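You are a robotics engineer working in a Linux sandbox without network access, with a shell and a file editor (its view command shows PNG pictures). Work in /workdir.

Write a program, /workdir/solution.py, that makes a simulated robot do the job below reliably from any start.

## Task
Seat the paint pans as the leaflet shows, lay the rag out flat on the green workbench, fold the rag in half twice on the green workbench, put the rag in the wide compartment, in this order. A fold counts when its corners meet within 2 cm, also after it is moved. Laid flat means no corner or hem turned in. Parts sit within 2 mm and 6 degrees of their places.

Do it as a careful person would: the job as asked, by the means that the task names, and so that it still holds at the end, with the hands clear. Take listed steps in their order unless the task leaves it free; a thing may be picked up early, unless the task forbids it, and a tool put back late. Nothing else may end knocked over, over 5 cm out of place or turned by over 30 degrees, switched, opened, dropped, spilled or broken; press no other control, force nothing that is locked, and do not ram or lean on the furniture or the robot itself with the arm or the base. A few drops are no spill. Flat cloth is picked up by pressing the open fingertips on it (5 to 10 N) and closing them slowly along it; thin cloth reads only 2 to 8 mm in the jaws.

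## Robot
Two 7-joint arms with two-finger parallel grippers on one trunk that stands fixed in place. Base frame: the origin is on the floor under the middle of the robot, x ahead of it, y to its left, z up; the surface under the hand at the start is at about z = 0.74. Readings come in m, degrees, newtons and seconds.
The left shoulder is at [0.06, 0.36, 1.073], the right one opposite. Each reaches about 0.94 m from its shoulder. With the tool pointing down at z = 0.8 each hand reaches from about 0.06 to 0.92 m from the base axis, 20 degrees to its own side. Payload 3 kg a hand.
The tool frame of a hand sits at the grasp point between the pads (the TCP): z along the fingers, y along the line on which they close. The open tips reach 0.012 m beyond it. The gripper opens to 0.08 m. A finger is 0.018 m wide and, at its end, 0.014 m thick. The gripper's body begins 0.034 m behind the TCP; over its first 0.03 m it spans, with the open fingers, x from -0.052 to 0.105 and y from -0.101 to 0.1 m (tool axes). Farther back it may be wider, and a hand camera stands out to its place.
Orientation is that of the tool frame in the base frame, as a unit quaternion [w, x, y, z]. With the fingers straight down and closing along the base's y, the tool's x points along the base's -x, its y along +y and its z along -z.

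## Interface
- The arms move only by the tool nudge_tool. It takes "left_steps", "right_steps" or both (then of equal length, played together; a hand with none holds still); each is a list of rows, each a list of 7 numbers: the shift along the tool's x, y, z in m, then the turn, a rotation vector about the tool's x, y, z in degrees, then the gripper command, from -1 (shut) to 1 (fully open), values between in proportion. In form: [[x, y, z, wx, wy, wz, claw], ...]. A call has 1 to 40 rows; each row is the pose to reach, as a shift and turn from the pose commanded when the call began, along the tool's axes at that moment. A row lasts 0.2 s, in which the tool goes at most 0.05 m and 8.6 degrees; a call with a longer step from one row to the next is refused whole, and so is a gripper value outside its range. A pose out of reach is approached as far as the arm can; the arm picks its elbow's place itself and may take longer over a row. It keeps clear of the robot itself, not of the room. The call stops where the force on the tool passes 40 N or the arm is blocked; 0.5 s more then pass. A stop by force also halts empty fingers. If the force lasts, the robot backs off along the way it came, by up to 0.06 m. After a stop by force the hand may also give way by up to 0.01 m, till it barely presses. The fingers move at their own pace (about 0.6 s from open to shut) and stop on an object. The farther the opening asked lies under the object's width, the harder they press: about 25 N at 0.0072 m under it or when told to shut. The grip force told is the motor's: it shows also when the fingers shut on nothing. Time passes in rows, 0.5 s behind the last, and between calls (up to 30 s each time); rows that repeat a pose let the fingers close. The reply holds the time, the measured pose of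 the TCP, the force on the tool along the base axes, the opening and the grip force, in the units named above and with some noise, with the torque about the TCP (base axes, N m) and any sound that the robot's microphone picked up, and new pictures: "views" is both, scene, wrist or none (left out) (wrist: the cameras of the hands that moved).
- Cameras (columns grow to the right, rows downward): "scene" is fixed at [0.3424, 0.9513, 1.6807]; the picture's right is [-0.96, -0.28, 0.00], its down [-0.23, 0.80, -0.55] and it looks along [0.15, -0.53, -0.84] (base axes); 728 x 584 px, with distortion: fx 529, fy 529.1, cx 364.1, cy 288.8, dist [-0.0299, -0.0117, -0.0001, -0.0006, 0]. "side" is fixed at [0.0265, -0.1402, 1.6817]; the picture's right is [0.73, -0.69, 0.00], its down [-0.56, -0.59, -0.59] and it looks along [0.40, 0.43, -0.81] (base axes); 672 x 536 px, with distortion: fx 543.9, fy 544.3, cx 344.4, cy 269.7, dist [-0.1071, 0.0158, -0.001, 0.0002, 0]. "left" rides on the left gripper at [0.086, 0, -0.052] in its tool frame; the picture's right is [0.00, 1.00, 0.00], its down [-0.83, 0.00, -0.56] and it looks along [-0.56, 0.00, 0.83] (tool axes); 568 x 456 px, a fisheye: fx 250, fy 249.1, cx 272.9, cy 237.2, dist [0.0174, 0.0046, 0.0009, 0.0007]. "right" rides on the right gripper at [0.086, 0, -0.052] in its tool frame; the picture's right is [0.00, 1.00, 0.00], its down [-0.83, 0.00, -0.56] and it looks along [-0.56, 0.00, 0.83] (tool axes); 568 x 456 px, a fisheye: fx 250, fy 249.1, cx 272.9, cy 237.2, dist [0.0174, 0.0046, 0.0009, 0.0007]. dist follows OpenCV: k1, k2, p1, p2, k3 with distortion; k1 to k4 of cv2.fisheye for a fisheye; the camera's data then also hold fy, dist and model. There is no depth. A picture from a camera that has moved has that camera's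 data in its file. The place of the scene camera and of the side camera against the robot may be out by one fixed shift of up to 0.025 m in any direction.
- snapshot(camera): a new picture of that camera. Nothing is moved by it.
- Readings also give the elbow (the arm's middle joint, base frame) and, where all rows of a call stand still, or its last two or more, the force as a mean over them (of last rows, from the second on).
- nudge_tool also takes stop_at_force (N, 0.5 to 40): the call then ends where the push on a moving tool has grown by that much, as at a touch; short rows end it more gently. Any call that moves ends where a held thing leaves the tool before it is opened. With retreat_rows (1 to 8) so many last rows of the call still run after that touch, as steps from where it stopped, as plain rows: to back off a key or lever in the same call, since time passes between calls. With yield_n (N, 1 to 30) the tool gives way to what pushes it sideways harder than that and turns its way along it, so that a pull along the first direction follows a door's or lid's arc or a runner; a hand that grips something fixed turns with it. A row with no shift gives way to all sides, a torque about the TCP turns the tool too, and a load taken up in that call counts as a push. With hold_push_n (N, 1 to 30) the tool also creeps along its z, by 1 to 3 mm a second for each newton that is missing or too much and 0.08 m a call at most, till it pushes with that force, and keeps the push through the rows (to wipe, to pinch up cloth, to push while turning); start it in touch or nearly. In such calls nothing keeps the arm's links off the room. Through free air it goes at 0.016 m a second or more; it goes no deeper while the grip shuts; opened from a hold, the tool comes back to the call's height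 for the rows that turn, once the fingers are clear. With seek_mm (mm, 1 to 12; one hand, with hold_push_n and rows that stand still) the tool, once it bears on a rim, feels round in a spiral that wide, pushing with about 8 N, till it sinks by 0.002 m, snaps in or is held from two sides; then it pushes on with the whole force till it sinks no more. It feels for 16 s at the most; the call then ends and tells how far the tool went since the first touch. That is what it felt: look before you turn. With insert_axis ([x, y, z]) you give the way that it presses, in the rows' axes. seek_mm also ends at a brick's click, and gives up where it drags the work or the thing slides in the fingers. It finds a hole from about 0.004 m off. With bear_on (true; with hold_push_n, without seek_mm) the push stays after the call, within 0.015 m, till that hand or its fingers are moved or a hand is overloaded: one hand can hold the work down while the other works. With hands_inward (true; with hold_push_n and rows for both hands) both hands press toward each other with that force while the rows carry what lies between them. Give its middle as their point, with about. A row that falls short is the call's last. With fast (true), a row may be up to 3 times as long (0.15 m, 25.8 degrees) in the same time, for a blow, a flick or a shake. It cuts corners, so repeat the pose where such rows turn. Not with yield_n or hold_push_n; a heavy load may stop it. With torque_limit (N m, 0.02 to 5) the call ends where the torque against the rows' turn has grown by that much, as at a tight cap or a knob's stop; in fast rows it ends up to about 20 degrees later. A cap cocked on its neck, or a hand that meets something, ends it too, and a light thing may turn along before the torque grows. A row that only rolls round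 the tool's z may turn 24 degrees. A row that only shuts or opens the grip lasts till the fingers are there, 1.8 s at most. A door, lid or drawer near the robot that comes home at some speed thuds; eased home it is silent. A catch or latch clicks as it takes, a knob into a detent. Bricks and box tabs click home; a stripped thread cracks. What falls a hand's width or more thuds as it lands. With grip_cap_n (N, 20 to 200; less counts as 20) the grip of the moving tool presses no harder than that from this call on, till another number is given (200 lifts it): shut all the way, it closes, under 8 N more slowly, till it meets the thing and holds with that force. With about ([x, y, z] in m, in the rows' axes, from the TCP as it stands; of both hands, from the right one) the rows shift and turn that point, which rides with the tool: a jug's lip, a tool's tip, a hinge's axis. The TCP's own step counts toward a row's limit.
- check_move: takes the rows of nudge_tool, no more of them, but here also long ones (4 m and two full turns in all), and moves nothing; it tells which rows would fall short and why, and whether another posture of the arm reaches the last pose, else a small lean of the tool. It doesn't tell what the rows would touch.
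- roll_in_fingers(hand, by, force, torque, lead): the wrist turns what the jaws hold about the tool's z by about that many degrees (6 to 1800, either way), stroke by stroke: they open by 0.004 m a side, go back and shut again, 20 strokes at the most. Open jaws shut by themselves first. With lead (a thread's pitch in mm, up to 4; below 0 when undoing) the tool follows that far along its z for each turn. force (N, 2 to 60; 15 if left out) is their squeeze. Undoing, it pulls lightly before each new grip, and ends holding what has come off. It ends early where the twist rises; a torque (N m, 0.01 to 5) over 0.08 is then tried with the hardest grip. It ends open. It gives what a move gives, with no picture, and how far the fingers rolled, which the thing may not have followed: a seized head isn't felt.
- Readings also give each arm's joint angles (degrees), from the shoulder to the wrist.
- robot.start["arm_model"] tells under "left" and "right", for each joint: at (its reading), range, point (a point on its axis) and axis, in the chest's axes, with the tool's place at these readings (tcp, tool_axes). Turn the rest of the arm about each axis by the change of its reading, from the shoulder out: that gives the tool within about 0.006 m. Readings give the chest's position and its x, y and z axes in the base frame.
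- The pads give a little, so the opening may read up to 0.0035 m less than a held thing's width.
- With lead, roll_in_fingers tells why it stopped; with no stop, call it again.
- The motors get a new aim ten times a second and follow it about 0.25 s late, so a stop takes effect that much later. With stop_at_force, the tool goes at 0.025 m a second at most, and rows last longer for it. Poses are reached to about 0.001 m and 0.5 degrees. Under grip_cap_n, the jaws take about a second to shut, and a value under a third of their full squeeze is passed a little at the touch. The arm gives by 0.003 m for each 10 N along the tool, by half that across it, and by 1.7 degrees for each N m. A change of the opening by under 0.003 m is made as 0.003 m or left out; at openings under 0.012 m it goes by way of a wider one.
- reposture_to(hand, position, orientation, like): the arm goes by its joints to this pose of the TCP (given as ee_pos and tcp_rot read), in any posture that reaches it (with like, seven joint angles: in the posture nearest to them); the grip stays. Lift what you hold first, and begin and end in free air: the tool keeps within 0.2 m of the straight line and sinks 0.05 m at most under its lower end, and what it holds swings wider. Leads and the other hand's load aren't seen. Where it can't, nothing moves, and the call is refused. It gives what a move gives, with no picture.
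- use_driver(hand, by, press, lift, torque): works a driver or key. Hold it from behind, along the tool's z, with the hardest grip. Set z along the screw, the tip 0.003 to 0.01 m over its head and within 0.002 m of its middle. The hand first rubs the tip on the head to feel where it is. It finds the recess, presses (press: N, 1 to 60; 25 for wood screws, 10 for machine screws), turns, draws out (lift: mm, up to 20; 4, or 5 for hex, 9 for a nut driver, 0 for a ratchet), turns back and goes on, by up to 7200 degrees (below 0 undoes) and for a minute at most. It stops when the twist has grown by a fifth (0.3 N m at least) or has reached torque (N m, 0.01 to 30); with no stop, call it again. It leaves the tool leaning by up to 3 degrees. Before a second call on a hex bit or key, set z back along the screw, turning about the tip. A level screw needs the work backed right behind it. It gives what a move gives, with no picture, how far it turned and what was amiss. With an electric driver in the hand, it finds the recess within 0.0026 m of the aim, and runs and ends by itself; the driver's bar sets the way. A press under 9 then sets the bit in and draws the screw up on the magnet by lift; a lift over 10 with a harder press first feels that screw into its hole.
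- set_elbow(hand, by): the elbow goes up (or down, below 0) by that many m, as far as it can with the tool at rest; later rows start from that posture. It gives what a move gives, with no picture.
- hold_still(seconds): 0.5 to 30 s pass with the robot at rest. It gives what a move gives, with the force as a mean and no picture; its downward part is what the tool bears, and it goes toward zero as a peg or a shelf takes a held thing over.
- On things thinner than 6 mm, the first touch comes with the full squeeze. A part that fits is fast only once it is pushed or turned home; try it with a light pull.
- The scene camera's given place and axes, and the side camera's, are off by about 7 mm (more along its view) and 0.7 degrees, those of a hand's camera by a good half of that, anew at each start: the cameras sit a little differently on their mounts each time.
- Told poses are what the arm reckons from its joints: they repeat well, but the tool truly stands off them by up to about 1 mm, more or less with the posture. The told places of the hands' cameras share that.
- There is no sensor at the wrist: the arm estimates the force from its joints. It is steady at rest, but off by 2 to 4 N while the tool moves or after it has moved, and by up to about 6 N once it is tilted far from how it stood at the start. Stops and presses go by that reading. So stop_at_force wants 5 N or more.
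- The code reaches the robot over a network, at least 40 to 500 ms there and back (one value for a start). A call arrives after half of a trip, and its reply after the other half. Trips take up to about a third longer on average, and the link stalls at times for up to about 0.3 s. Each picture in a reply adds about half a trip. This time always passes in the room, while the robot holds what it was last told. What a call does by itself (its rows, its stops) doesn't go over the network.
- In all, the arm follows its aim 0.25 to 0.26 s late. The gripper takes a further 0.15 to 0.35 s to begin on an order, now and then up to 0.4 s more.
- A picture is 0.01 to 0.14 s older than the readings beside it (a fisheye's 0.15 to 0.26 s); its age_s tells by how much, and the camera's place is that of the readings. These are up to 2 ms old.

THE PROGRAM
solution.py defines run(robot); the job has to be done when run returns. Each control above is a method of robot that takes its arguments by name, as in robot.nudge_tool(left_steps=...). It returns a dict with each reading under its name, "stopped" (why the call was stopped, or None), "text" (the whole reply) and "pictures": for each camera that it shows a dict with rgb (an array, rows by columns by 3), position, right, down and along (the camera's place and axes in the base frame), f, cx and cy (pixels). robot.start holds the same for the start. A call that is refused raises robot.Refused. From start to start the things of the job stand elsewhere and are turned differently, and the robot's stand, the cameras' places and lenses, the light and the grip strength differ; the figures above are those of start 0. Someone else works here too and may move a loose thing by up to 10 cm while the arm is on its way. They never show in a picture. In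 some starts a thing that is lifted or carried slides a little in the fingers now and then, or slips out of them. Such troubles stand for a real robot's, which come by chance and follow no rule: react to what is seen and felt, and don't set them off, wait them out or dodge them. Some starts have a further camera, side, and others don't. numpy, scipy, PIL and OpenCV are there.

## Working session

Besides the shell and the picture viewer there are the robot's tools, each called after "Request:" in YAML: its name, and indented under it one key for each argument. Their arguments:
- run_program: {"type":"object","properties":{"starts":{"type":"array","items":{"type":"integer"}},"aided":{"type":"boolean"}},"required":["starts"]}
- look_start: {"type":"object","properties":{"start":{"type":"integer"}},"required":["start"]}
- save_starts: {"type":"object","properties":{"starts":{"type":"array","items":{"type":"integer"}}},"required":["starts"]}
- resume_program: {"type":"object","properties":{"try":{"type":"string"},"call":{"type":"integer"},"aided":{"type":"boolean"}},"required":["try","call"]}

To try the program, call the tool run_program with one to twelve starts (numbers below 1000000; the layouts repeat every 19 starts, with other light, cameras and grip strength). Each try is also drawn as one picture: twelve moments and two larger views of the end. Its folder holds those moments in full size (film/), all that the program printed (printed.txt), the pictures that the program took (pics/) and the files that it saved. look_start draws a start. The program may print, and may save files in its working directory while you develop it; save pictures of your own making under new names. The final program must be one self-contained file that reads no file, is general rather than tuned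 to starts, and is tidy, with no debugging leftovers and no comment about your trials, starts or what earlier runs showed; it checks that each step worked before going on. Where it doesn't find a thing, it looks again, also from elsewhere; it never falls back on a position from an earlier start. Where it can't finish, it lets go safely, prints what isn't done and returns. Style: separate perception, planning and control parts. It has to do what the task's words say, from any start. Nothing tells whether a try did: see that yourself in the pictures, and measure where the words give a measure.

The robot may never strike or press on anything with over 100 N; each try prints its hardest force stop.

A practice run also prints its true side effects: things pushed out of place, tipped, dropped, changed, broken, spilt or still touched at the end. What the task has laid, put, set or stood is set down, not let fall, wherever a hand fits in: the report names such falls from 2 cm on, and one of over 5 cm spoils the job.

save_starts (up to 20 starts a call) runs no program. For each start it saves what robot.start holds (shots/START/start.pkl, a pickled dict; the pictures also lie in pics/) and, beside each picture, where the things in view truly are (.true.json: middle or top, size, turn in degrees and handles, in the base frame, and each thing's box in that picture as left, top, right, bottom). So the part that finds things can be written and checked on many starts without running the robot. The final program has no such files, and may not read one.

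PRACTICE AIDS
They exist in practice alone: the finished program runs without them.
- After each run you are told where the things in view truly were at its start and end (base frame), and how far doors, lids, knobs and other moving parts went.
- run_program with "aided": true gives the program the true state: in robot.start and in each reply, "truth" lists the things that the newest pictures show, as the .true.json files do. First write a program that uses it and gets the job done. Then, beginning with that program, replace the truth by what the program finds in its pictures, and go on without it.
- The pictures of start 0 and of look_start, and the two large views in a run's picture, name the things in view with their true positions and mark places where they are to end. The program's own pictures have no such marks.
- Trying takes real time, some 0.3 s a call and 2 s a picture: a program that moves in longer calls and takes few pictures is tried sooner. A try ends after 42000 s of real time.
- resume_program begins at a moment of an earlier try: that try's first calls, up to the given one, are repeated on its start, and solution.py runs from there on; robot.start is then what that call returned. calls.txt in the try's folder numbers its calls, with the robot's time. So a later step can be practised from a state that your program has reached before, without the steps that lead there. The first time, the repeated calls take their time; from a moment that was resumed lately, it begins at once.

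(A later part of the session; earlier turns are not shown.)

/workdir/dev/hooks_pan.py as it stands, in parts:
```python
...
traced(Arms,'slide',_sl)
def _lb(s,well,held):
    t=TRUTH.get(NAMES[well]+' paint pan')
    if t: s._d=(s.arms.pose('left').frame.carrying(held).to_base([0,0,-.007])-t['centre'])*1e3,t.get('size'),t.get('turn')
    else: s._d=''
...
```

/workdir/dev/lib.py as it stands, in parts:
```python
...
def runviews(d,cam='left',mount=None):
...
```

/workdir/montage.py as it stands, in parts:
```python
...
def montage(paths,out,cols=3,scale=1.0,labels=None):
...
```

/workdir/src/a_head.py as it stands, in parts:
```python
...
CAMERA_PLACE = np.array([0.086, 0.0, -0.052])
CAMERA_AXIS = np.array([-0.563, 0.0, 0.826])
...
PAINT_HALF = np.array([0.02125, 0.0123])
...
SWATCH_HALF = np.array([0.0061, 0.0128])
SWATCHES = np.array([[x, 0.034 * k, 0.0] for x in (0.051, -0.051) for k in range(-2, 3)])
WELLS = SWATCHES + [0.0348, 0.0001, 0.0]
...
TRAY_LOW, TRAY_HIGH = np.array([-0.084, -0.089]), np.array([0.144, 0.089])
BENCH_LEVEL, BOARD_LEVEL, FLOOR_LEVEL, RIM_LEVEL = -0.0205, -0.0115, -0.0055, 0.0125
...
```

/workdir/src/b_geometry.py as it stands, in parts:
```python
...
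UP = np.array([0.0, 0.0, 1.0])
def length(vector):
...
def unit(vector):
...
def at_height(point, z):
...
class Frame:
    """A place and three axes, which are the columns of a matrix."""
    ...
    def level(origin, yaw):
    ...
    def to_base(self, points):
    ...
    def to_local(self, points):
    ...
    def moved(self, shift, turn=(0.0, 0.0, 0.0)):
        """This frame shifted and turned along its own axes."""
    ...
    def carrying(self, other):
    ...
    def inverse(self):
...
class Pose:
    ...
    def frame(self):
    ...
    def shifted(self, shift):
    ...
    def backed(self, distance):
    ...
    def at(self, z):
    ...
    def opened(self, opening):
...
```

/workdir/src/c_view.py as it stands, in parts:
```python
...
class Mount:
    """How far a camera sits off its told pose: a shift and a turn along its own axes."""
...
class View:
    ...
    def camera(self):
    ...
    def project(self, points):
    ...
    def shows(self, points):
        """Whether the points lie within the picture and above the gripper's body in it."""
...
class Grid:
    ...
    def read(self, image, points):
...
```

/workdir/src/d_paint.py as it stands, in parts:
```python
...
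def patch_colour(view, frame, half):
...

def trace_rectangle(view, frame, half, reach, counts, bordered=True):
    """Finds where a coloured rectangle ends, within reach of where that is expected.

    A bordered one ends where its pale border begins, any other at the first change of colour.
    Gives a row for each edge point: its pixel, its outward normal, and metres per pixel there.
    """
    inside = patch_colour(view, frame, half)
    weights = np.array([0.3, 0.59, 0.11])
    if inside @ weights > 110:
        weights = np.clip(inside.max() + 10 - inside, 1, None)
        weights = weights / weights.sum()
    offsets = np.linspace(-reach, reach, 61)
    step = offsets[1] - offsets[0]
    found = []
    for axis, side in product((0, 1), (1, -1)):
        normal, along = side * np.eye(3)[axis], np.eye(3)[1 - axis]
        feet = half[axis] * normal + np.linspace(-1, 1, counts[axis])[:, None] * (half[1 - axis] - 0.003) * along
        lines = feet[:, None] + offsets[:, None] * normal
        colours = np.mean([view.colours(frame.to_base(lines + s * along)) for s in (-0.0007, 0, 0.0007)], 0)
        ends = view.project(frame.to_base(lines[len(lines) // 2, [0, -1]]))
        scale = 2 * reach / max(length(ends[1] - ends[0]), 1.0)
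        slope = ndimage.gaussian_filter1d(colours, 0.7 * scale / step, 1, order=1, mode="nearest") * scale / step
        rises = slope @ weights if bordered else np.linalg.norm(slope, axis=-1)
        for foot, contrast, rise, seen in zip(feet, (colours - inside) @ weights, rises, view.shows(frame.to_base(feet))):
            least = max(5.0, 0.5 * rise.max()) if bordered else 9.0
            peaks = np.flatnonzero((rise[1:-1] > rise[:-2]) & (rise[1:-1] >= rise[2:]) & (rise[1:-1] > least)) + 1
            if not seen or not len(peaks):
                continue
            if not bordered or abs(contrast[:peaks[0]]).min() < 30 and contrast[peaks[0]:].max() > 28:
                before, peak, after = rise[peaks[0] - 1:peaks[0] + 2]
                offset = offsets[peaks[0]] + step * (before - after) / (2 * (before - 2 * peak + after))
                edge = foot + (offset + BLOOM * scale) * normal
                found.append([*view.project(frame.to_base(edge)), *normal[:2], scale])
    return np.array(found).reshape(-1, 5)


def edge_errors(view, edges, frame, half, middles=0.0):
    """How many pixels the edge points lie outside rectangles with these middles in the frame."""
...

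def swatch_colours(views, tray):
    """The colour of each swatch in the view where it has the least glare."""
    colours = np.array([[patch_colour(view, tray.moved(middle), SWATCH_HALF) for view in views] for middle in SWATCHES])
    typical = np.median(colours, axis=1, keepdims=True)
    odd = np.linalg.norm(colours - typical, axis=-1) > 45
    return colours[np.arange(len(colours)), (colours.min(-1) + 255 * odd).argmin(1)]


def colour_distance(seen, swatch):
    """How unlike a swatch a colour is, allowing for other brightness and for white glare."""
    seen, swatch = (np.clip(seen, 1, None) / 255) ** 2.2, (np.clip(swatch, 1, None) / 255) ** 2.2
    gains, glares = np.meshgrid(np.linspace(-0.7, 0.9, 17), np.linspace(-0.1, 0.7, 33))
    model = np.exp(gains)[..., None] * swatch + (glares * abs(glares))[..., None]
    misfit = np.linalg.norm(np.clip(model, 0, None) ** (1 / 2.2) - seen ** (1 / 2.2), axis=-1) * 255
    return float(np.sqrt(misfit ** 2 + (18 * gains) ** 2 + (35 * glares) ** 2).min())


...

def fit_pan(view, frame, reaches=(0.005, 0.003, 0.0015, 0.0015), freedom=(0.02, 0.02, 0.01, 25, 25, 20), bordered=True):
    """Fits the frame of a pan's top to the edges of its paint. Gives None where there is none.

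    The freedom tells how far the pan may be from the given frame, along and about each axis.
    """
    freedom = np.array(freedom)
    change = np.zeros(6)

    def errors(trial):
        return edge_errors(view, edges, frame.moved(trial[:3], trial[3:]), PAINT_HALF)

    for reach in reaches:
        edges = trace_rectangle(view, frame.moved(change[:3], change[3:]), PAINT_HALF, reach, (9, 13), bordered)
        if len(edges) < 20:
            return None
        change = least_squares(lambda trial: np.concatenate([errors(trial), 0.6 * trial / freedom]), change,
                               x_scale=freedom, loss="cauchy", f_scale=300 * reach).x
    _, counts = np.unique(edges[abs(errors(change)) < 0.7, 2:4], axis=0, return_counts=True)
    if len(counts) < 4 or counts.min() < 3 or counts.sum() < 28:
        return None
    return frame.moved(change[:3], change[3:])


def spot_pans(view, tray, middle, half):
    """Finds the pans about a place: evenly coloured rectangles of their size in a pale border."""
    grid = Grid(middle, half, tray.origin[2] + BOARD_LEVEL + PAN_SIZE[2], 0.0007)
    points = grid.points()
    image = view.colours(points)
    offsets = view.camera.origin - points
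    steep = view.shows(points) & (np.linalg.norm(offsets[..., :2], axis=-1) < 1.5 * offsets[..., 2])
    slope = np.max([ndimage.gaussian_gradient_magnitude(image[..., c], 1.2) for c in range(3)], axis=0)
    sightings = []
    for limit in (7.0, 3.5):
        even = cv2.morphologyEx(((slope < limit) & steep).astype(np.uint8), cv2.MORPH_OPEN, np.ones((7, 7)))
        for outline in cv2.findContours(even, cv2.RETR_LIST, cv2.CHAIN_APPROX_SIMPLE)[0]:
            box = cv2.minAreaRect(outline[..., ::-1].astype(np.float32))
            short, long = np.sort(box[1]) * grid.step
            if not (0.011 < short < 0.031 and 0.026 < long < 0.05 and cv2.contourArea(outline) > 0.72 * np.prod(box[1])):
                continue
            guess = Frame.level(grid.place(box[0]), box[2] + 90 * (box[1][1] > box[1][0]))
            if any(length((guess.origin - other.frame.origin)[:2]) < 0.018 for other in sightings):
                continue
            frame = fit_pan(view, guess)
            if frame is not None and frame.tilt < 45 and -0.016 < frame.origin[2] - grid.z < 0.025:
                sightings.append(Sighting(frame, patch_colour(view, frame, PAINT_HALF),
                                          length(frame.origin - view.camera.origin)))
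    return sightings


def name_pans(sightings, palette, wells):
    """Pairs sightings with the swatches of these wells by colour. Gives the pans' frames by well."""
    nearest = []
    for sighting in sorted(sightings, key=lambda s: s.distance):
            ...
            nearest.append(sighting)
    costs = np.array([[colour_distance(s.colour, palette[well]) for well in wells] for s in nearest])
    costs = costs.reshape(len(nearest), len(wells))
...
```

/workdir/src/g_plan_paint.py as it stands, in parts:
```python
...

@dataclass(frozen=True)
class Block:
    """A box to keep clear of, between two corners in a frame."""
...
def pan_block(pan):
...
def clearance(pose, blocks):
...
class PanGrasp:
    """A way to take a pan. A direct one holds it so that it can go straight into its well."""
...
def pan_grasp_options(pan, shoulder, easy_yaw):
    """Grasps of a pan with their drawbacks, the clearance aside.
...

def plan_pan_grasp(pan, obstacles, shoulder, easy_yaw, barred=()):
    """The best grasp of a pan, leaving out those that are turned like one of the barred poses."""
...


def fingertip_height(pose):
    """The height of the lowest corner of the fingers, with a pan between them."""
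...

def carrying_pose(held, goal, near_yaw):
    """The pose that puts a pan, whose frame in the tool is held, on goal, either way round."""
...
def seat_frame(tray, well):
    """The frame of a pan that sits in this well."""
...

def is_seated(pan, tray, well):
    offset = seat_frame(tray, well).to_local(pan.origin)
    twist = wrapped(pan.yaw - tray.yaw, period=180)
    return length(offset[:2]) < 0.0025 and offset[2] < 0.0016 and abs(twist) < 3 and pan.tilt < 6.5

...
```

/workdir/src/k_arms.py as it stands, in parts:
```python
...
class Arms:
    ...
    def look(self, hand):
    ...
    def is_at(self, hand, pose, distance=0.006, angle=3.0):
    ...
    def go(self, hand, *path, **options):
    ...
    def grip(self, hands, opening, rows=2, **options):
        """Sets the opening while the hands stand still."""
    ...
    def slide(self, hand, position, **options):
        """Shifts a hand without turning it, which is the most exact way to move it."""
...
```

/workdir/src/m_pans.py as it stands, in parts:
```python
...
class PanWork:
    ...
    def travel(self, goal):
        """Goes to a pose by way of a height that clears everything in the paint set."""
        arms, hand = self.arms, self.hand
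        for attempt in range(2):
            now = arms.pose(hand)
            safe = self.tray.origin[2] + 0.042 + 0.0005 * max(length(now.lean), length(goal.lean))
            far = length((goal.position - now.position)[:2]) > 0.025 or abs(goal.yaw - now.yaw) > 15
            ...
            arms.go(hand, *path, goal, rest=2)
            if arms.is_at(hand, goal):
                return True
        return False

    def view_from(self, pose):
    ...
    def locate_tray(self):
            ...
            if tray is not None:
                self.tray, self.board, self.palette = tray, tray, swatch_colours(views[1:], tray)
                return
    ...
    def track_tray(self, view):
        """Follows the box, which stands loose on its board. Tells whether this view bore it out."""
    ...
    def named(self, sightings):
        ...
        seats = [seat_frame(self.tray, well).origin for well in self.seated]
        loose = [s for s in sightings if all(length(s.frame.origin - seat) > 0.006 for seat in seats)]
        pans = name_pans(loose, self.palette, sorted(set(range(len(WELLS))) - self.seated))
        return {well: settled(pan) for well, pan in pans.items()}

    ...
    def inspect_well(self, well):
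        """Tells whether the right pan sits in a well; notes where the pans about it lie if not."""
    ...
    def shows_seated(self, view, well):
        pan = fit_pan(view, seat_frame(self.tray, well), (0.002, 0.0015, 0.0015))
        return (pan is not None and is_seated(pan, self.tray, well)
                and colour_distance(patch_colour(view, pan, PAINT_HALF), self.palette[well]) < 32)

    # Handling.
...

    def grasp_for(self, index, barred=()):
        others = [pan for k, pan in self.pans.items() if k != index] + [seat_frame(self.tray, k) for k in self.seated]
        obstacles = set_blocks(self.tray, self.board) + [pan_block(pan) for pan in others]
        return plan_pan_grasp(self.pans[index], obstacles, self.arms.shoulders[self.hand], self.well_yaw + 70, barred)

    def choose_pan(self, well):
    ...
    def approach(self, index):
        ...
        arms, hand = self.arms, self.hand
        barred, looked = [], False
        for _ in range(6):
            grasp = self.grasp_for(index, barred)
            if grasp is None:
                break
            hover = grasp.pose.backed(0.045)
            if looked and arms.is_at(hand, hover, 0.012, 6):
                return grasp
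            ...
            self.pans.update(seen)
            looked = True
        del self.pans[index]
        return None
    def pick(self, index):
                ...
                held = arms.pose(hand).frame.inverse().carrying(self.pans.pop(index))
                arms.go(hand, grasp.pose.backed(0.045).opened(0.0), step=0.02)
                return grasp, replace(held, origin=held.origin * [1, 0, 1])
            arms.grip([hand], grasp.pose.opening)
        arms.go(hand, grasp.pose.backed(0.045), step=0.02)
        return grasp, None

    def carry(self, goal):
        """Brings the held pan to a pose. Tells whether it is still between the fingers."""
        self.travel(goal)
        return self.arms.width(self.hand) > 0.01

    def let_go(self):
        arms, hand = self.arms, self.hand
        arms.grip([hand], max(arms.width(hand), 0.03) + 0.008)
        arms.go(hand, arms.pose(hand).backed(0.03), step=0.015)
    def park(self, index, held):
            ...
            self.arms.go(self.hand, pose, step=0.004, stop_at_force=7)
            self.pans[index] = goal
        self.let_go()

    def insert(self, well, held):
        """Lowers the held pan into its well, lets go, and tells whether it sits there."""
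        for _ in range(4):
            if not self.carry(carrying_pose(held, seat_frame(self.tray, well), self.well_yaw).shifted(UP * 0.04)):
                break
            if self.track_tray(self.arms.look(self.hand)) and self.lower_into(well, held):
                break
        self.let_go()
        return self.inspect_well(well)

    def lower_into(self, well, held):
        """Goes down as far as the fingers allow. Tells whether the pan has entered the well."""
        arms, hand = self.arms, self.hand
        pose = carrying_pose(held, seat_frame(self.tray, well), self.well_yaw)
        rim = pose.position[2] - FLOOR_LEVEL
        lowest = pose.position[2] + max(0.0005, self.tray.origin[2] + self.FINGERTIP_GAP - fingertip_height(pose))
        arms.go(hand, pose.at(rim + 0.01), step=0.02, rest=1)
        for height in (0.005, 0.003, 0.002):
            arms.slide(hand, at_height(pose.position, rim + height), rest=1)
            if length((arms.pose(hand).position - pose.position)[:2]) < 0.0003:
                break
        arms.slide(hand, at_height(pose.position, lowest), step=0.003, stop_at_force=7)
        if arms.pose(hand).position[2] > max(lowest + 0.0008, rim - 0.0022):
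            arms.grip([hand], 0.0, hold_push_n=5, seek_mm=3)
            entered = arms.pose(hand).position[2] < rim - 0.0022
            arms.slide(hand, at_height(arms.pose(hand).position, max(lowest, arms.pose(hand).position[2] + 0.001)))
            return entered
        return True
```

```bash
cd /workdir; python - <<'E'
s=open('src/d_paint.py').read()
# back to the bordered tracer only
s=s.replace('''def trace_rectangle(view, frame, half, reach, counts, bordered=True):
    """Finds where a coloured rectangle ends, within reach of where that is expected.

    A bordered one ends where its pale border begins, any other at the first change of colour.
''','''def trace_rectangle(view, frame, half, reach, counts):
    """Finds where a coloured rectangle meets its pale border, within reach of where it is expected.

''')
a=s.index('        colours = np.mean([view.colours(frame.to_base(lines'); b=s.index('                before, peak, after')
s=s[:a]+'''        shade = np.mean([view.colours(frame.to_base(lines + s * along)) for s in (-0.0007, 0, 0.0007)], 0) @ weights
        ends = view.project(frame.to_base(lines[len(lines) // 2, [0, -1]]))
        scale = 2 * reach / max(length(ends[1] - ends[0]), 1.0)
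        slope = ndimage.gaussian_filter1d(shade, 0.7 * scale / step, order=1, mode="nearest") * scale / step
        for foot, values, rise, seen in zip(feet, shade, slope, view.shows(frame.to_base(feet))):
            peaks = np.flatnonzero((rise[1:-1] > rise[:-2]) & (rise[1:-1] >= rise[2:])
                                   & (rise[1:-1] > max(5.0, 0.5 * rise.max()))) + 1
            if not seen or not len(peaks):
                continue
            contrast = values - inside @ weights
            if abs(contrast[:peaks[0]]).min() < 30 and contrast[peaks[0]:].max() > 28:
'''+s[b:]
s=s.replace(", 25, 25, 20), bordered=True):",", 25, 25, 20)):").replace("(9, 13), bordered)","(9, 13))")
a=s.index('def fit_pan'); b=s.index('def spot_pans')
s=s[:a]+'''def fit_pan(view, frame, reaches=(0.005, 0.003, 0.0015, 0.0015)):
    """Fits the frame of a pan's top to the edges of its paint. Gives None where there is none."""
    freedom = np.array([0.02, 0.02, 0.01, 25, 25, 20])
    change = np.zeros(6)

    def errors(trial):
        return edge_errors(view, edges, frame.moved(trial[:3], trial[3:]), PAINT_HALF)

    for reach in reaches:
        edges = trace_rectangle(view, frame.moved(change[:3], change[3:]), PAINT_HALF, reach, (9, 13))
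        if len(edges) < 20:
            return None
        change = least_squares(lambda trial: np.concatenate([errors(trial), 0.6 * trial / freedom]), change,
                               x_scale=freedom, loss="cauchy", f_scale=300 * reach).x
    _, counts = np.unique(edges[abs(errors(change)) < 0.7, 2:4], axis=0, return_counts=True)
    if len(counts) < 4 or counts.min() < 3 or counts.sum() < 28:
        return None
    return frame.moved(change[:3], change[3:])


def measure_sag(view, pan):
    """How far a pan that is held by its ends has slid down from this frame, by its nearest edge."""
    edges = trace_rectangle(view, pan, PAINT_HALF, 0.009, (1, 13))
    near = edges[edges[:, 3] * pan.to_local(view.camera.origin)[1] > 0]
    if len(near) < 6:
        return 0.0
    sags = np.arange(-0.002, 0.008, 0.0001)
    misfits = [abs(np.median(edge_errors(view, near, pan.moved(-UP * sag), PAINT_HALF))) for sag in sags]
    return float(sags[np.argmin(misfits)])


'''+s[b:]
a=s.index('def swatch_colours'); b=s.index('def colour_distance')
c=s.index('@dataclass(frozen=True)\nclass Sighting')
cd=s[b:c]
s=s[:a]+cd+'''class Palette:
    """The colours of the swatches, and that of the wooden floor that shows in an empty well."""

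    def __init__(self, views, tray):
        colours = np.array([[patch_colour(view, tray.moved(middle), SWATCH_HALF) for view in views] for middle in SWATCHES])
        odd = np.linalg.norm(colours - np.median(colours, axis=1, keepdims=True), axis=-1) > 45
        self.swatches = colours[np.arange(len(colours)), (colours.min(-1) + 255 * odd).argmin(1)]
        self.wood = np.median([patch_colour(view, tray.moved(at_height(well, FLOOR_LEVEL)), 0.8 * PAINT_HALF)
                               for view in views for well in WELLS], axis=0)

    def distance(self, colour, well):
        return colour_distance(colour, self.swatches[well])

    def is_wood(self, colour):
        likest = min(self.swatches, key=lambda swatch: colour_distance(colour, swatch))
        return (colour_distance(colour, self.wood) < 14
                and length(unit(colour) - unit(self.wood)) < length(unit(colour) - unit(likest)))


'''+s[c:]
s=s.replace("[[colour_distance(s.colour, palette[well]) for well in wells] for s in nearest]","[[palette.distance(s.colour, well) for well in wells] for s in nearest]")
open('src/d_paint.py','w').write(s)

s=open('src/g_plan_paint.py').read()
a=s.index('def plan_pan_grasp'); b=s.index('def fingertip_height')
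s=s[:a]+'''def turned_alike(a, b):
    return abs(a.yaw - b.yaw) < 20 and length(np.subtract(a.lean, b.lean)) < 5


def plan_pan_grasp(pan, obstacles, shoulder, easy_yaw, barred=(), favoured=None):
    """The best grasp of a pan. Grasps turned like a barred pose are out; like the favoured one, preferred."""
    blocks = [pan_block(pan)] + [block for block in obstacles if block.distance(pan.origin) < 0.14]
    options = [(drawback - 0.003 * (favoured is not None and turned_alike(pose, favoured)), width, direct, pose)
               for drawback, width, direct, pose in pan_grasp_options(pan, shoulder, easy_yaw)
               if not any(turned_alike(pose, bad) for bad in barred)]
    best = None
    for drawback, width, direct, pose in sorted(options, key=lambda option: option[0]):
        if best is not None and best.score >= -drawback:
            break
        room = clearance(pose, blocks)
        score = -drawback - 0.5 * max(0.0, 0.003 - room) - 4 * max(0.0, 0.002 - room)
        if best is None or score > best.score:
            best = PanGrasp(pose, width, direct, room, score)
    return best


'''+s[b:]
s=s.replace('''def is_seated(''','''def is_over_tray(pan, tray):
    place = tray.to_local(pan.origin)[:2]
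    return bool((place > TRAY_LOW - 0.01).all() and (place < TRAY_HIGH + 0.01).all())


def is_seated(''')
s=s.replace("length(offset[:2]) < 0.0025 and offset[2] < 0.0016","length(offset[:2]) < 0.003 and offset[2] < 0.0016")
open('src/g_plan_paint.py','w').write(s)

s=open('src/m_pans.py').read()
s=s.replace("swatch_colours(views[1:], tray)","Palette(views[1:], tray)")
s=s.replace('''        loose = [s for s in sightings if all(length(s.frame.origin - seat) > 0.006 for seat in seats)]
''','''        loose = [s for s in sightings if all(length(s.frame.origin - seat) > 0.006 for seat in seats)
                 and not (is_over_tray(s.frame, self.tray) and self.palette.is_wood(s.colour))]
''')
s=s.replace('''        return (pan is not None and is_seated(pan, self.tray, well)
                and colour_distance(patch_colour(view, pan, PAINT_HALF), self.palette[well]) < 32)
''','''        if pan is None or not is_seated(pan, self.tray, well):
            return False
        colour = patch_colour(view, pan, PAINT_HALF)
        return self.palette.distance(colour, well) < 32 and not self.palette.is_wood(colour)
''')
s=s.replace("def grasp_for(self, index, barred=()):","def grasp_for(self, index, barred=(), favoured=None):")
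s=s.replace('''        return plan_pan_grasp(self.pans[index], obstacles, self.arms.shoulders[self.hand], self.well_yaw + 70, barred)
''','''        shoulder = self.arms.shoulders[self.hand]
        return plan_pan_grasp(self.pans[index], obstacles, shoulder, self.well_yaw + 70, barred, favoured)
''')
s=s.replace('''        barred, looked = [], False
        for _ in range(6):
            grasp = self.grasp_for(index, barred)
''','''        barred, looked_from = [], None
        for _ in range(6):
            grasp = self.grasp_for(index, barred, looked_from)
''').replace("if looked and arms.is_at(hand, hover, 0.012, 6):","if looked_from is not None and arms.is_at(hand, hover, 0.015, 7):").replace("            looked = True\n","            looked_from = hover\n")
s=s.replace("arms.go(hand, grasp.pose.backed(0.045).opened(0.0), step=0.02)","arms.go(hand, grasp.pose.backed(0.03).opened(0.0), step=0.02)")
s=s.replace('''            arms.grip([hand], grasp.pose.opening)
        arms.go(hand, grasp.pose.backed(0.045), step=0.02)
''','''            arms.grip([hand], grasp.pose.opening)
        arms.go(hand, grasp.pose.backed(0.045), step=0.02)
        del self.pans[index]
''')
s=s.replace('''        self.travel(goal)
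        return self.arms.width(self.hand) > 0.01
''','''        self.travel(goal)
        if self.arms.width(self.hand) > 0.01:
            return True
        self.pans.clear()
        return False
''')
s=s.replace('''            self.pans[index] = goal
        self.let_go()
''','''            self.pans[index] = goal
            self.let_go()
''')
a=s.index('    def insert')
s=s[:a]+'''    def insert(self, well, held):
        """Lowers the held pan into its well, lets go, and tells whether it sits there."""
        arms, hand = self.arms, self.hand
        for attempt in range(4):
            if not self.carry(carrying_pose(held, seat_frame(self.tray, well), self.well_yaw).shifted(UP * 0.04)):
                return False
            view = arms.look(hand)
            sag = measure_sag(view, arms.pose(hand).frame.carrying(held))
            if sag > 0.0012:
                held = held.moved(-UP * sag)
            if self.track_tray(view) and self.lower_into(well, held, feel=attempt > 0):
                break
        self.let_go()
        return self.inspect_well(well)

    def lower_into(self, well, held, feel):
        """Goes down as far as the fingers allow, feeling for the well if asked to. Tells whether the pan is in."""
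        arms, hand = self.arms, self.hand
        pose = carrying_pose(held, seat_frame(self.tray, well), self.well_yaw)
        rim = pose.position[2] - FLOOR_LEVEL
        lowest = pose.position[2] + max(0.001, self.tray.origin[2] + self.FINGERTIP_GAP - fingertip_height(pose))
        inside = max(lowest + 0.0008, rim - 0.0022)
        arms.go(hand, pose.at(rim + 0.01), step=0.02, rest=1)
        for height in (0.005, 0.003, 0.002):
            arms.slide(hand, at_height(pose.position, rim + height), rest=1)
            if length((arms.pose(hand).position - pose.position)[:2]) < 0.0003:
                break
        arms.slide(hand, at_height(pose.position, lowest), step=0.003, stop_at_force=7)
        if not feel or arms.pose(hand).position[2] < inside:
            return arms.pose(hand).position[2] < inside
        arms.grip([hand], 0.0, hold_push_n=5, seek_mm=3)
        place = arms.pose(hand).position
        arms.slide(hand, at_height(place, max(lowest, place[2] + 0.001)))
        return place[2] < inside
'''
s=s.replace('''        for attempt in range(2):
            now = arms.pose(hand)
            safe =''','''        for attempt in range(2):
            now = arms.pose(hand)
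            safe =''')
s=s.replace('''            if arms.is_at(hand, goal):
                return True
        return False
''','''            if "left the tool" in (arms.reading["stopped"] or ""):
                return False
            if arms.is_at(hand, goal):
                return True
        return False
''')
open('src/m_pans.py','w').write(s)
E
sed -i 's/def _lb(s,well,held):/def _lb(s,well,held,*a):/' dev/hooks_pan.py
cat > /tmp/t.py <<'E'
exec(open('/workdir/dev/lib.py').read())
m=Mount(); m.error=np.array([-4.04e-3,-2.55e-3,2.5e-3,.08,0,-.1])
V={v.name[:3]:v for v in runviews('23:1',mount=m)}
cam=Frame(CAMERA_PLACE,np.array([[0,1,0],np.cross(unit(CAMERA_AXIS),[0,1,0]),unit(CAMERA_AXIS)]).T)
H={'031':(-.22,3.28),'066':(.22,2.58),'087':(.75,2.84),'112':(1.53,3.91),'131':(.34,3.44),'156':(-.77,3.49),'175':(.15,3.3),'192':(-2.19,3.45),'218':(0,3.3),'235':(0,3.3)}
for n,(x,z) in H.items():
    v=V[n]; tool=v.told.carrying(cam.inverse())
    pan=Frame.level(tool.to_base([x*1e-3,0,z*1e-3]),0.18)
    print(n,[round(measure_sag(v,pan.moved(UP*d))*1e3,1) for d in (0,.002,.004,.006)],end='; ')
E
python /tmp/t.py
```

```text
031 [0.3, 2.3, 4.4, 6.3]; 066 [0.3, 2.3, 4.3, 0.0]; 087 [-0.5, 1.5, 3.5, 5.5]; 112 [-0.2, 1.8, 3.8, 5.8]; 131 [0.0, 2.0, 4.0, 6.0]; 156 [0.0, 2.0, 4.0, 6.0]; 175 [0.0, 2.0, 4.0, 6.0]; 192 [-0.4, 1.6, 3.6, 5.6]; 218 [0.0, 2.0, 4.0, 6.0]; 235 [2.0, 4.0, 6.0, 7.9]; 
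```

```bash
cd /workdir; cat dev/base0.py | sed -n '1,200p'
```

```text
import numpy as np, cv2, pickle, time
from scipy.spatial.transform import Rotation as Rot

def quat_R(q): return Rot.from_quat([q[1],q[2],q[3],q[0]]).as_matrix()
def down(yaw=0.0, pitch=0.0, roll=0.0):
    """fingers down; yaw about base z; pitch about tool y; roll about tool x"""
    return Rot.from_euler('z',yaw,degrees=True).as_matrix()@np.diag([-1.,1,-1])@Rot.from_euler('YX',[pitch,roll],degrees=True).as_matrix()

class Bot:
    def __init__(s,robot):
        s.r=robot; s.last=robot.start; s.grip={h:2*robot.start[h+'_gripper_width']/0.08-1 for h in('left','right')}
        s.grip={h:float(np.clip(v,-1,1)) for h,v in s.grip.items()}
        s.n=0
    def pose(s,h): return np.array(s.last[h+'_ee_pos']),quat_R(s.last[h+'_tcp_rot'])
    def rows(s,h,way,step=0.04,turn=7.5):
        p0,R0=s.pose(h); p,R,g=p0,R0,s.grip[h]; out=[]
        for w in way:
            p1=p if w[0] is None else np.array(w[0],float); R1=R if len(w)<2 or w[1] is None else w[1]
            g1=g if len(w)<3 or w[2] is None else w[2]
            rv=Rot.from_matrix(R.T@R1).as_rotvec()
            n=max(1,int(np.ceil(np.linalg.norm(p1-p)/step)),int(np.ceil(np.degrees(np.linalg.norm(rv))/turn)))
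            if len(w)>3: n=max(n,w[3])
            for k in range(1,n+1):
                t=k/n
                Rk=R@Rot.from_rotvec(rv*t).as_matrix()
                out.append((p+(p1-p)*t,Rk,g+(g1-g)*t))
            p,R,g=p1,R1,g1
        return out
    def enc(s,h,rows):
        p0,R0=s.pose(h)
        return [[*map(float,R0.T@(p-p0)),*map(float,Rot.from_matrix(R0.T@R).as_rotvec(degrees=True)),float(np.clip(g,-1,1))] for p,R,g in rows]
    def go(s,step=0.04,turn=7.5,views=None,opt={},**ways):
        rows={h:s.rows(h,w,step,turn) for h,w in ways.items()}
        n=max(len(r) for r in rows.values())
        for h in rows: rows[h]+= [rows[h][-1]]*(n-len(rows[h]))
        for a in range(0,n,20):
            kw={h+'_steps':s.enc(h,r[a:a+20]) for h,r in rows.items()}
            if views and a+20>=n: kw['views']=views
            s.last=s.r.nudge_tool(**kw,**opt)
            for h,r in rows.items(): s.grip[h]=r[a:a+20][-1][2]
            if s.last['stopped']: print('STOP',s.last['stopped']); break
        return s.last
    def snap(s,cam,name=None):
        rep=s.r.snapshot(camera=cam)
        pic=rep['pictures'][cam]
        d=dict(pic=pic,last={k:v for k,v in s.last.items() if k!='pictures'},rep={k:v for k,v in rep.items() if k!='pictures'},cam=cam)
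        s.n+=1
        pickle.dump(d,open(f'{name or "s%03d"%s.n}.pkl','wb'))
        return rep
    def rag(s):
        for t in s.last.get('truth',[]):
            if t['name']=='rag': return t
    def look(s,cam):
        rep=s.snap(cam)
        for t in rep.get('truth',[]):
            if t['name']=='rag': print(s.n,cam,'rag',t['own_corners'],t['lies_open'],t['top_z']); s.tr=t
        return rep
    def st(s,h,tag=''):
        l=s.last; print(tag,h,l['clock'],l[h+'_ee_pos'],l[h+'_ft_force'],'w',l[h+'_gripper_width'],l[h+'_grip_force'],l['stopped'],'real %.0f'%(time.time()-T0))
    def pinch(s,h,xy,yaw,width=0.04,z=0.74,push=7,R=None):
        g=2*width/0.08-1
        R=down(yaw) if R is None else R
        s.go(**{h:[([xy[0],xy[1],z+0.10],R,g),([xy[0],xy[1],z+0.02],R,g)]}); s.st(h,'above')
        s.last=s.r.nudge_tool(**{h+'_steps':[[0,0,0,0,0,0,g]]*8},hold_push_n=push); s.st(h,'press')
        rows=[[0,0,0,0,0,0,float(x)] for x in np.linspace(g,-1,9)[1:]]+[[0,0,0,0,0,0,-1]]*2
        s.last=s.r.nudge_tool(**{h+'_steps':rows},hold_push_n=push); s.st(h,'shut'); s.grip[h]=-1
T0=time.time()
def cpinch(b,h,c,other,inward,a=0.018,d=0.028,w=0.04):
    """pinch corner c, hem runs to other; closing across the hem"""
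    u=other[:2]-c[:2]; u/=np.linalg.norm(u); n=np.array([u[1],-u[0]])
    if n@(inward[:2]-c[:2])<0: n=-n
    yaw=np.degrees(np.arctan2(u[1],u[0]))
    if h=='left' and yaw>60: yaw-=360
    if h=='right' and yaw<-60: yaw+=360
    xy=c[:2]+a*u+d*n
    b.pinch(h,xy,yaw,w)
    return xy,yaw
def both(b,pts,half,step=0.025,yaw=0,**kw):
    """pts: list of (x,y,z[,yaw]) of the middle"""
    L=[];R=[]
    for p in pts:
        yw=p[3] if len(p)>3 else yaw
        v=np.array([-np.sin(np.radians(yw)),np.cos(np.radians(yw)),0])*half
        L.append((np.array(p[:3])+v,down(yw-90)));R.append((np.array(p[:3])-v,down(yw+90)))
    b.go(left=L,right=R,step=step,**kw)
def pinch2(b,P,width,push=7,n=3,z=0.74):
    """P: {hand:(xy,R)} both hands together"""
    g=2*width/0.08-1
    b.go(**{h:[([xy[0],xy[1],z+0.07],R,g),([xy[0],xy[1],z+0.018],R,g)] for h,(xy,R) in P.items()})
    b.last=b.r.nudge_tool(**{h+'_steps':[[0,0,0,0,0,0,g]]*7 for h in P},hold_push_n=push)
    for h in P: b.st(h,'press')
    rows=[[0,0,0,0,0,0,float(x)] for x in np.linspace(g,-1,n+1)[1:]]+[[0,0,0,0,0,0,-1]]*2
    b.last=b.r.nudge_tool(**{h+'_steps':rows for h in P},hold_push_n=push)
    for h in P: b.st(h,'shut'); b.grip[h]=-1
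def hem(b,cl,cr,inw,a,d):
    u=cr[:2]-cl[:2]; u/=np.linalg.norm(u); n=np.array([u[1],-u[0]])
    if n@(inw[:2]-cl[:2])<0: n=-n
    yaw=np.degrees(np.arctan2(u[1],u[0]))
    pl=cl[:2]+a*u+d*n; pr=cr[:2]-a*u+d*n
    return {'left':(pl,down(yaw)),'right':(pr,down(yaw+180))},(pl+pr)/2,np.linalg.norm(pl-pr)/2,yaw+90
def G(w): return 2*w/0.08-1
def ptest(b,h,xy,R,width,widths,push=7,cap=None,lift=0.03,tag='',verbose=False):
    g=G(width); z=0.74
    b.go(**{h:[([xy[0],xy[1],z+0.06],R,g),([xy[0],xy[1],z+0.018],R,g)]})
    b.last=b.r.nudge_tool(**{h+'_steps':[[0,0,0,0,0,0,g]]*7},hold_push_n=push)
    t=b.last['clock']; z0=b.last[h+'_ee_pos'][2]
    kw={} if cap is None else dict(grip_cap_n=cap)
    rows=[[0,0,0,0,0,0,G(w)] for w in widths]
    if verbose:
        for r in rows: b.last=b.r.nudge_tool(**{h+'_steps':[r]},hold_push_n=push,**kw); b.st(h,'  row')
    else: b.last=b.r.nudge_tool(**{h+'_steps':rows},hold_push_n=push,**kw)
    b.grip[h]=-1
    s=f"{tag} z {z0} t {b.last['clock']-t:.1f} w {b.last[h+'_gripper_width']} F {b.last[h+'_grip_force']}"
    p,_=b.pose(h)
    b.go(**{h:[(p+[0,0,lift],None,None,4)]})
    print(s,'| lifted w',b.last[h+'_gripper_width'],b.last[h+'_grip_force'])
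    b.snap(h)
    b.go(**{h:[(p+[0,0,0.002],None,None,3)]})
    b.go(**{h:[(None,None,G(width+0.005)),(None,None,None,2),(p+[0,0,0.05],)]})
def pinch3(b,P,width,push=7,z=0.74,cap=60):
    g=G(width)
    b.go(**{h:[([xy[0],xy[1],z+0.07],R,g),([xy[0],xy[1],z+0.018],R,g)] for h,(xy,R) in P.items()})
    b.last=b.r.nudge_tool(**{h+'_steps':[[0,0,0,0,0,0,g]]*7 for h in P},hold_push_n=push)
    for h in P: b.st(h,'press')
    rows=[[0,0,0,0,0,0,-1]]*2
    b.last=b.r.nudge_tool(**{h+'_steps':rows for h in P},hold_push_n=push,grip_cap_n=cap)
    for h in P: b.st(h,'shut'); b.grip[h]=-1
def spread(b,hands,fwd,width,push=5,n=8):
    b.last=b.r.nudge_tool(**{h+'_steps':[[0,0,0,0,0,0,-1]]*6 for h in hands},hold_push_n=push)
    for h in hands: b.st(h,'press')
    kw={}
    for h in hands:
        _,R=b.pose(h); d=R.T@np.array([fwd[0],fwd[1],0.])
        kw[h+'_steps']=[[*map(float,d*w/2),0,0,0,G(float(w))] for w in np.linspace(0.012,width,n)]
        kw[h+'_steps']+=[kw[h+'_steps'][-1]]*2
        b.grip[h]=G(width)
    b.last=b.r.nudge_tool(**kw,hold_push_n=push)
    for h in hands: b.st(h,'spread')
def lean(R,fwd,deg):
    """top of the hand leans toward fwd"""
    ax=np.cross([0,0,1.],[fwd[0],fwd[1],0.]); ax/=np.linalg.norm(ax)
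    return Rot.from_rotvec(ax*np.radians(deg)).as_matrix()@R
def both2(b,pts,half,fwd,step=0.02,**kw):
    """pts: (x,y,z,yaw,lean,grip)"""
    L=[];R=[]
    for p in pts:
        yw=p[3]
        v=np.array([-np.sin(np.radians(yw)),np.cos(np.radians(yw)),0])*half
        g=p[5] if len(p)>5 else None
        L.append((np.array(p[:3])+v,lean(down(yw-90),fwd,p[4]),g));R.append((np.array(p[:3])-v,lean(down(yw+90),fwd,p[4]),g))
    b.go(left=L,right=R,step=step,**kw)
def meet(b):
    c=np.array(b.tr['own_corners'])
    print('   d01 %.0f d32 %.0f d03 %.0f d12 %.0f d02 %.0f d13 %.0f'%tuple(1000*np.linalg.norm(c[i]-c[j]) for i,j in[(0,1),(3,2),(0,3),(1,2),(0,2),(1,3)]))
def t2(b,h,xy,R,width,push,n,tag,cap=60):
    g=G(width); z=0.74
    b.go(**{h:[([xy[0],xy[1],z+0.04],R,g),([xy[0],xy[1],z+0.018],R,g)]})
    b.last=b.r.nudge_tool(**{h+'_steps':[[0,0,0,0,0,0,g]]*7},hold_push_n=push)
    t=b.last['clock']; z0=b.last[h+'_ee_pos'][2]
    rows=[[0,0,0.00005*(-1)**i*(n>6),0,0,0,G(float(w))] for i,w in enumerate(np.linspace(width,0.013,n+1)[1:])]+[[0,0,0,0,0,0,-1]]*2
    b.last=b.r.nudge_tool(**{h+'_steps':rows},hold_push_n=push,grip_cap_n=cap)
    print(tag,f"z {z0} {b.last[h+'_ee_pos'][2]} t {b.last['clock']-t:.1f} w {b.last[h+'_gripper_width']} F {b.last[h+'_grip_force']} {b.last[h+'_ft_force']}")
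    b.look(h)
    rows=[[0,0,0,0,0,0,g]]*2
    b.last=b.r.nudge_tool(**{h+'_steps':rows},hold_push_n=push); b.grip[h]=g
    p,_=b.pose(h); b.go(**{h:[(p+[0,0,0.03],)]})
def both3(b,pts,half,fwd,splay,step=0.02,**kw):
    """pts: (x,y,z,yaw,lean,grip)"""
    L=[];R=[]
    for p in pts:
        yw=p[3]
        v=np.array([-np.sin(np.radians(yw)),np.cos(np.radians(yw)),0])
        g=p[5] if len(p)>5 else None
        L.append((np.array(p[:3])+v*half,lean(lean(down(yw-90),v,splay),fwd,p[4]),g));R.append((np.array(p[:3])-v*half,lean(lean(down(yw+90),-v,splay),fwd,p[4]),g))
    b.go(left=L,right=R,step=step,**kw)
def pinch4(b,hands,push=8,cap=60):
    b.last=b.r.nudge_tool(**{h+'_steps':[[0,0,0,0,0,0,b.grip[h]]]*7 for h in hands},hold_push_n=push)
    for h in hands: b.st(h,'press')
    b.last=b.r.nudge_tool(**{h+'_steps':[[0,0,0,0,0,0,-1]]*2 for h in hands},hold_push_n=push,grip_cap_n=cap)
    for h in hands: b.st(h,'shut'); b.grip[h]=-1
```

```bash
cd /workdir; wc -l dev/e*.py dev/p2.py; for r in 002 003 004 005 006 007 008 009 010 011 012 013 014 015 016 017; do echo $r $(ls runs/${r}_start1/pics | grep png | grep -v 000_ | sed 's/.png//' | tr '\n' ' '); done | cut -c1-330
```

```text
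  16 dev/e1.py
  12 dev/e2.py
  25 dev/e3.py
  17 dev/p2.py
  70 total
002 002_left 004_left 007_left 009_left 011_left 014_left 016_left 019_left 021_left 024_right
003 002_right 008_right 010_right 012_scene 014_scene 015_left 016_right 017_side 019_left
004 002_right 008_right 012_right 015_left 017_left 018_right 019_side 022_left 024_left
005 031_left 032_right 033_side
006 034_left 039_left 041_left 042_side 045_left 046_right 051_right 052_side
007 052_right 070_left 074_left 075_right 077_left 079_left 082_right 083_side
008 076_left 078_left 080_left 083_right
009 085_right 091_left 093_right 095_left 096_right 099_left 101_left 104_right
010 086_side 098_right 106_right 115_right 124_left 132_left
011 087_side 088_right 094_left 095_right 099_left 102_left 105_left 106_right 109_left 110_right 114_right
012 115_right 121_left 122_right 124_left 126_left 128_left 131_left 133_left 135_right
013 137_right 143_right 144_left 146_left 147_right 149_left 151_right 154_right
014 142_right 149_right 156_right 162_right 169_right 177_right
015 138_right 144_right 146_left 147_right 149_left 151_right 154_right
016 138_right 147_right 148_left 149_scene 151_right 153_right 155_right 160_right
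017 164_left 167_left 169_left 170_right 173_left 175_left 178_left 180_left
```

```bash
cd /workdir; python -c "
from montage import *
L=['003/002_right','004/012_right','005/032_right','006/046_right','006/051_right','007/052_right','007/082_right','009/085_right','009/104_right','011/114_right','012/135_right','016/160_right']
montage(['runs/%s_start1/pics/%s.png'%tuple(l.split('/')) for l in L],'v/a.png',4,0.75,L)"; cat dev/e1.py dev/e2.py dev/e3.py
```

```text
def run(robot):
    b=Bot(robot)
    t0=time.time()
    print(robot.start.get('truth'))
    b.go(left=[([0.2,0.7,1.05],down()),([0.40,0.55,1.0],down())]); print(b.last['text'],time.time()-t0)
    rep=b.snap('left'); print(rep.keys(), rep['text'])
    b.go(left=[([0.40,0.55,0.95],down(0,-20))]); b.snap('left')
    b.go(left=[([0.40,0.47,0.88],down(0,0))]); b.snap('left')
    b.go(left=[([0.57,0.44,0.88],down(0,0))]); b.snap('left')
    b.go(left=[([0.58,0.44,0.81],down(0,0))]); b.snap('left')
    b.go(left=[([0.55,0.44,0.81],down(90,0))]); b.snap('left')
    b.go(left=[([0.58,0.44,0.83],down(0,20))]); b.snap('left')
    b.go(left=[([0.60,0.55,0.92],down(0,-25))]); b.snap('left')
    b.go(left=[([0.50,0.55,0.92],down(0,0)),([0.40,0.63,0.80],down(0,0))]); b.snap('left')
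    b.go(left=[([0.40,0.63,0.95],down(0,0))],right=[([0.5,0.02,0.92],down())]); b.snap('right')
    print(b.last['text'],time.time()-t0)
def run(robot):
    b=Bot(robot); h='left'
    b.go(right=[([0.5,-0.3,0.95],down(90,-10))])
    x,y=0.515,-0.118+0.034; f=(0,-1)
    b.go(left=[([x,y,0.9],down(0),1),([x,y,0.80],),([x,y,0.764],)]); b.look('left')
    pinch4(b,[h],push=9); b.look('left')
    b.go(left=[([x,y+0.02,0.80],),([x,y+0.06,0.91],),([x,y+0.25,0.91],)],step=0.02); b.look('left'); b.look('right');meet(b)
    y+=0.25
    b.go(left=[([x,y-0.02,0.87],),([x,y-0.07,0.84],)],step=0.015); b.look('left');meet(b)
    b.go(left=[([x,y-0.12,0.795],),([x,y-0.16,0.765],)],step=0.015); b.look('left');meet(b)
    spread(b,[h],f,0.079); b.look('left');meet(b)
    b.go(left=[([x,y-0.2,0.85],),([x+0.02,y-0.12,0.88],down(0,15))]); b.look('left');meet(b)
def eye(target,R,d):
    """TCP position so that the hand camera's axis meets target at distance d"""
    return np.array(target)-R@(np.array([0.086,0,-0.052])+d*np.array([-0.563,0,0.826]))
def run(robot):
    b=Bot(robot); h='left'
    T={}
    for t in robot.start['truth']: T[t['name']]=t
    bx=np.array(T['paint board']['centre']); bx[2]=0; off=bx-[0.515,0.548,0]
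    def see(p,R,g=1,via=[]):
        b.go(left=via+[(p,R,g),(None,None,None,3)],views='wrist',step=0.045,turn=8.2)
        print(b.last['clock'],b.last['left_ee_pos'],b.last['left_tcp_rot'],b.last['left_joint angles'])
    b.go(right=[([0.45,-0.15,1.0],down(0))])
    see(np.array([.40,.55,1.0])+off,down(0,10))
    for y in (.42,.55,.68): 
        R=down(0,20); see(eye(np.array([.385,y,.76])+off,R,0.19),R)
    C=np.array([.56,.4355,.761])+off
    for yaw,pitch in [(0,-10),(0,20),(-90,0),(-90,28),(90,28),(90,0)]:
        R=down(yaw,pitch); see(eye(C,R,0.175),R,via=[(C+[-.02,0,.13],down(0))] if (yaw,pitch)==(90,28) else [])
    for name in ['pink','orange','black']:
        if name+' paint pan' not in T: continue
        t=T[name+' paint pan']; yaw=(t['yaw']+90)%180-90
        c=np.array(t['centre'])+[0,0,.007]
        R=down(yaw,20); see(eye(c,R,0.13),R,via=[(c+[0,0,.12],)])
        R=down(yaw,0); see(c+[0,0,.04],R,G(0.06))
        b.go(left=[(c+[0,0,.12],)])
```

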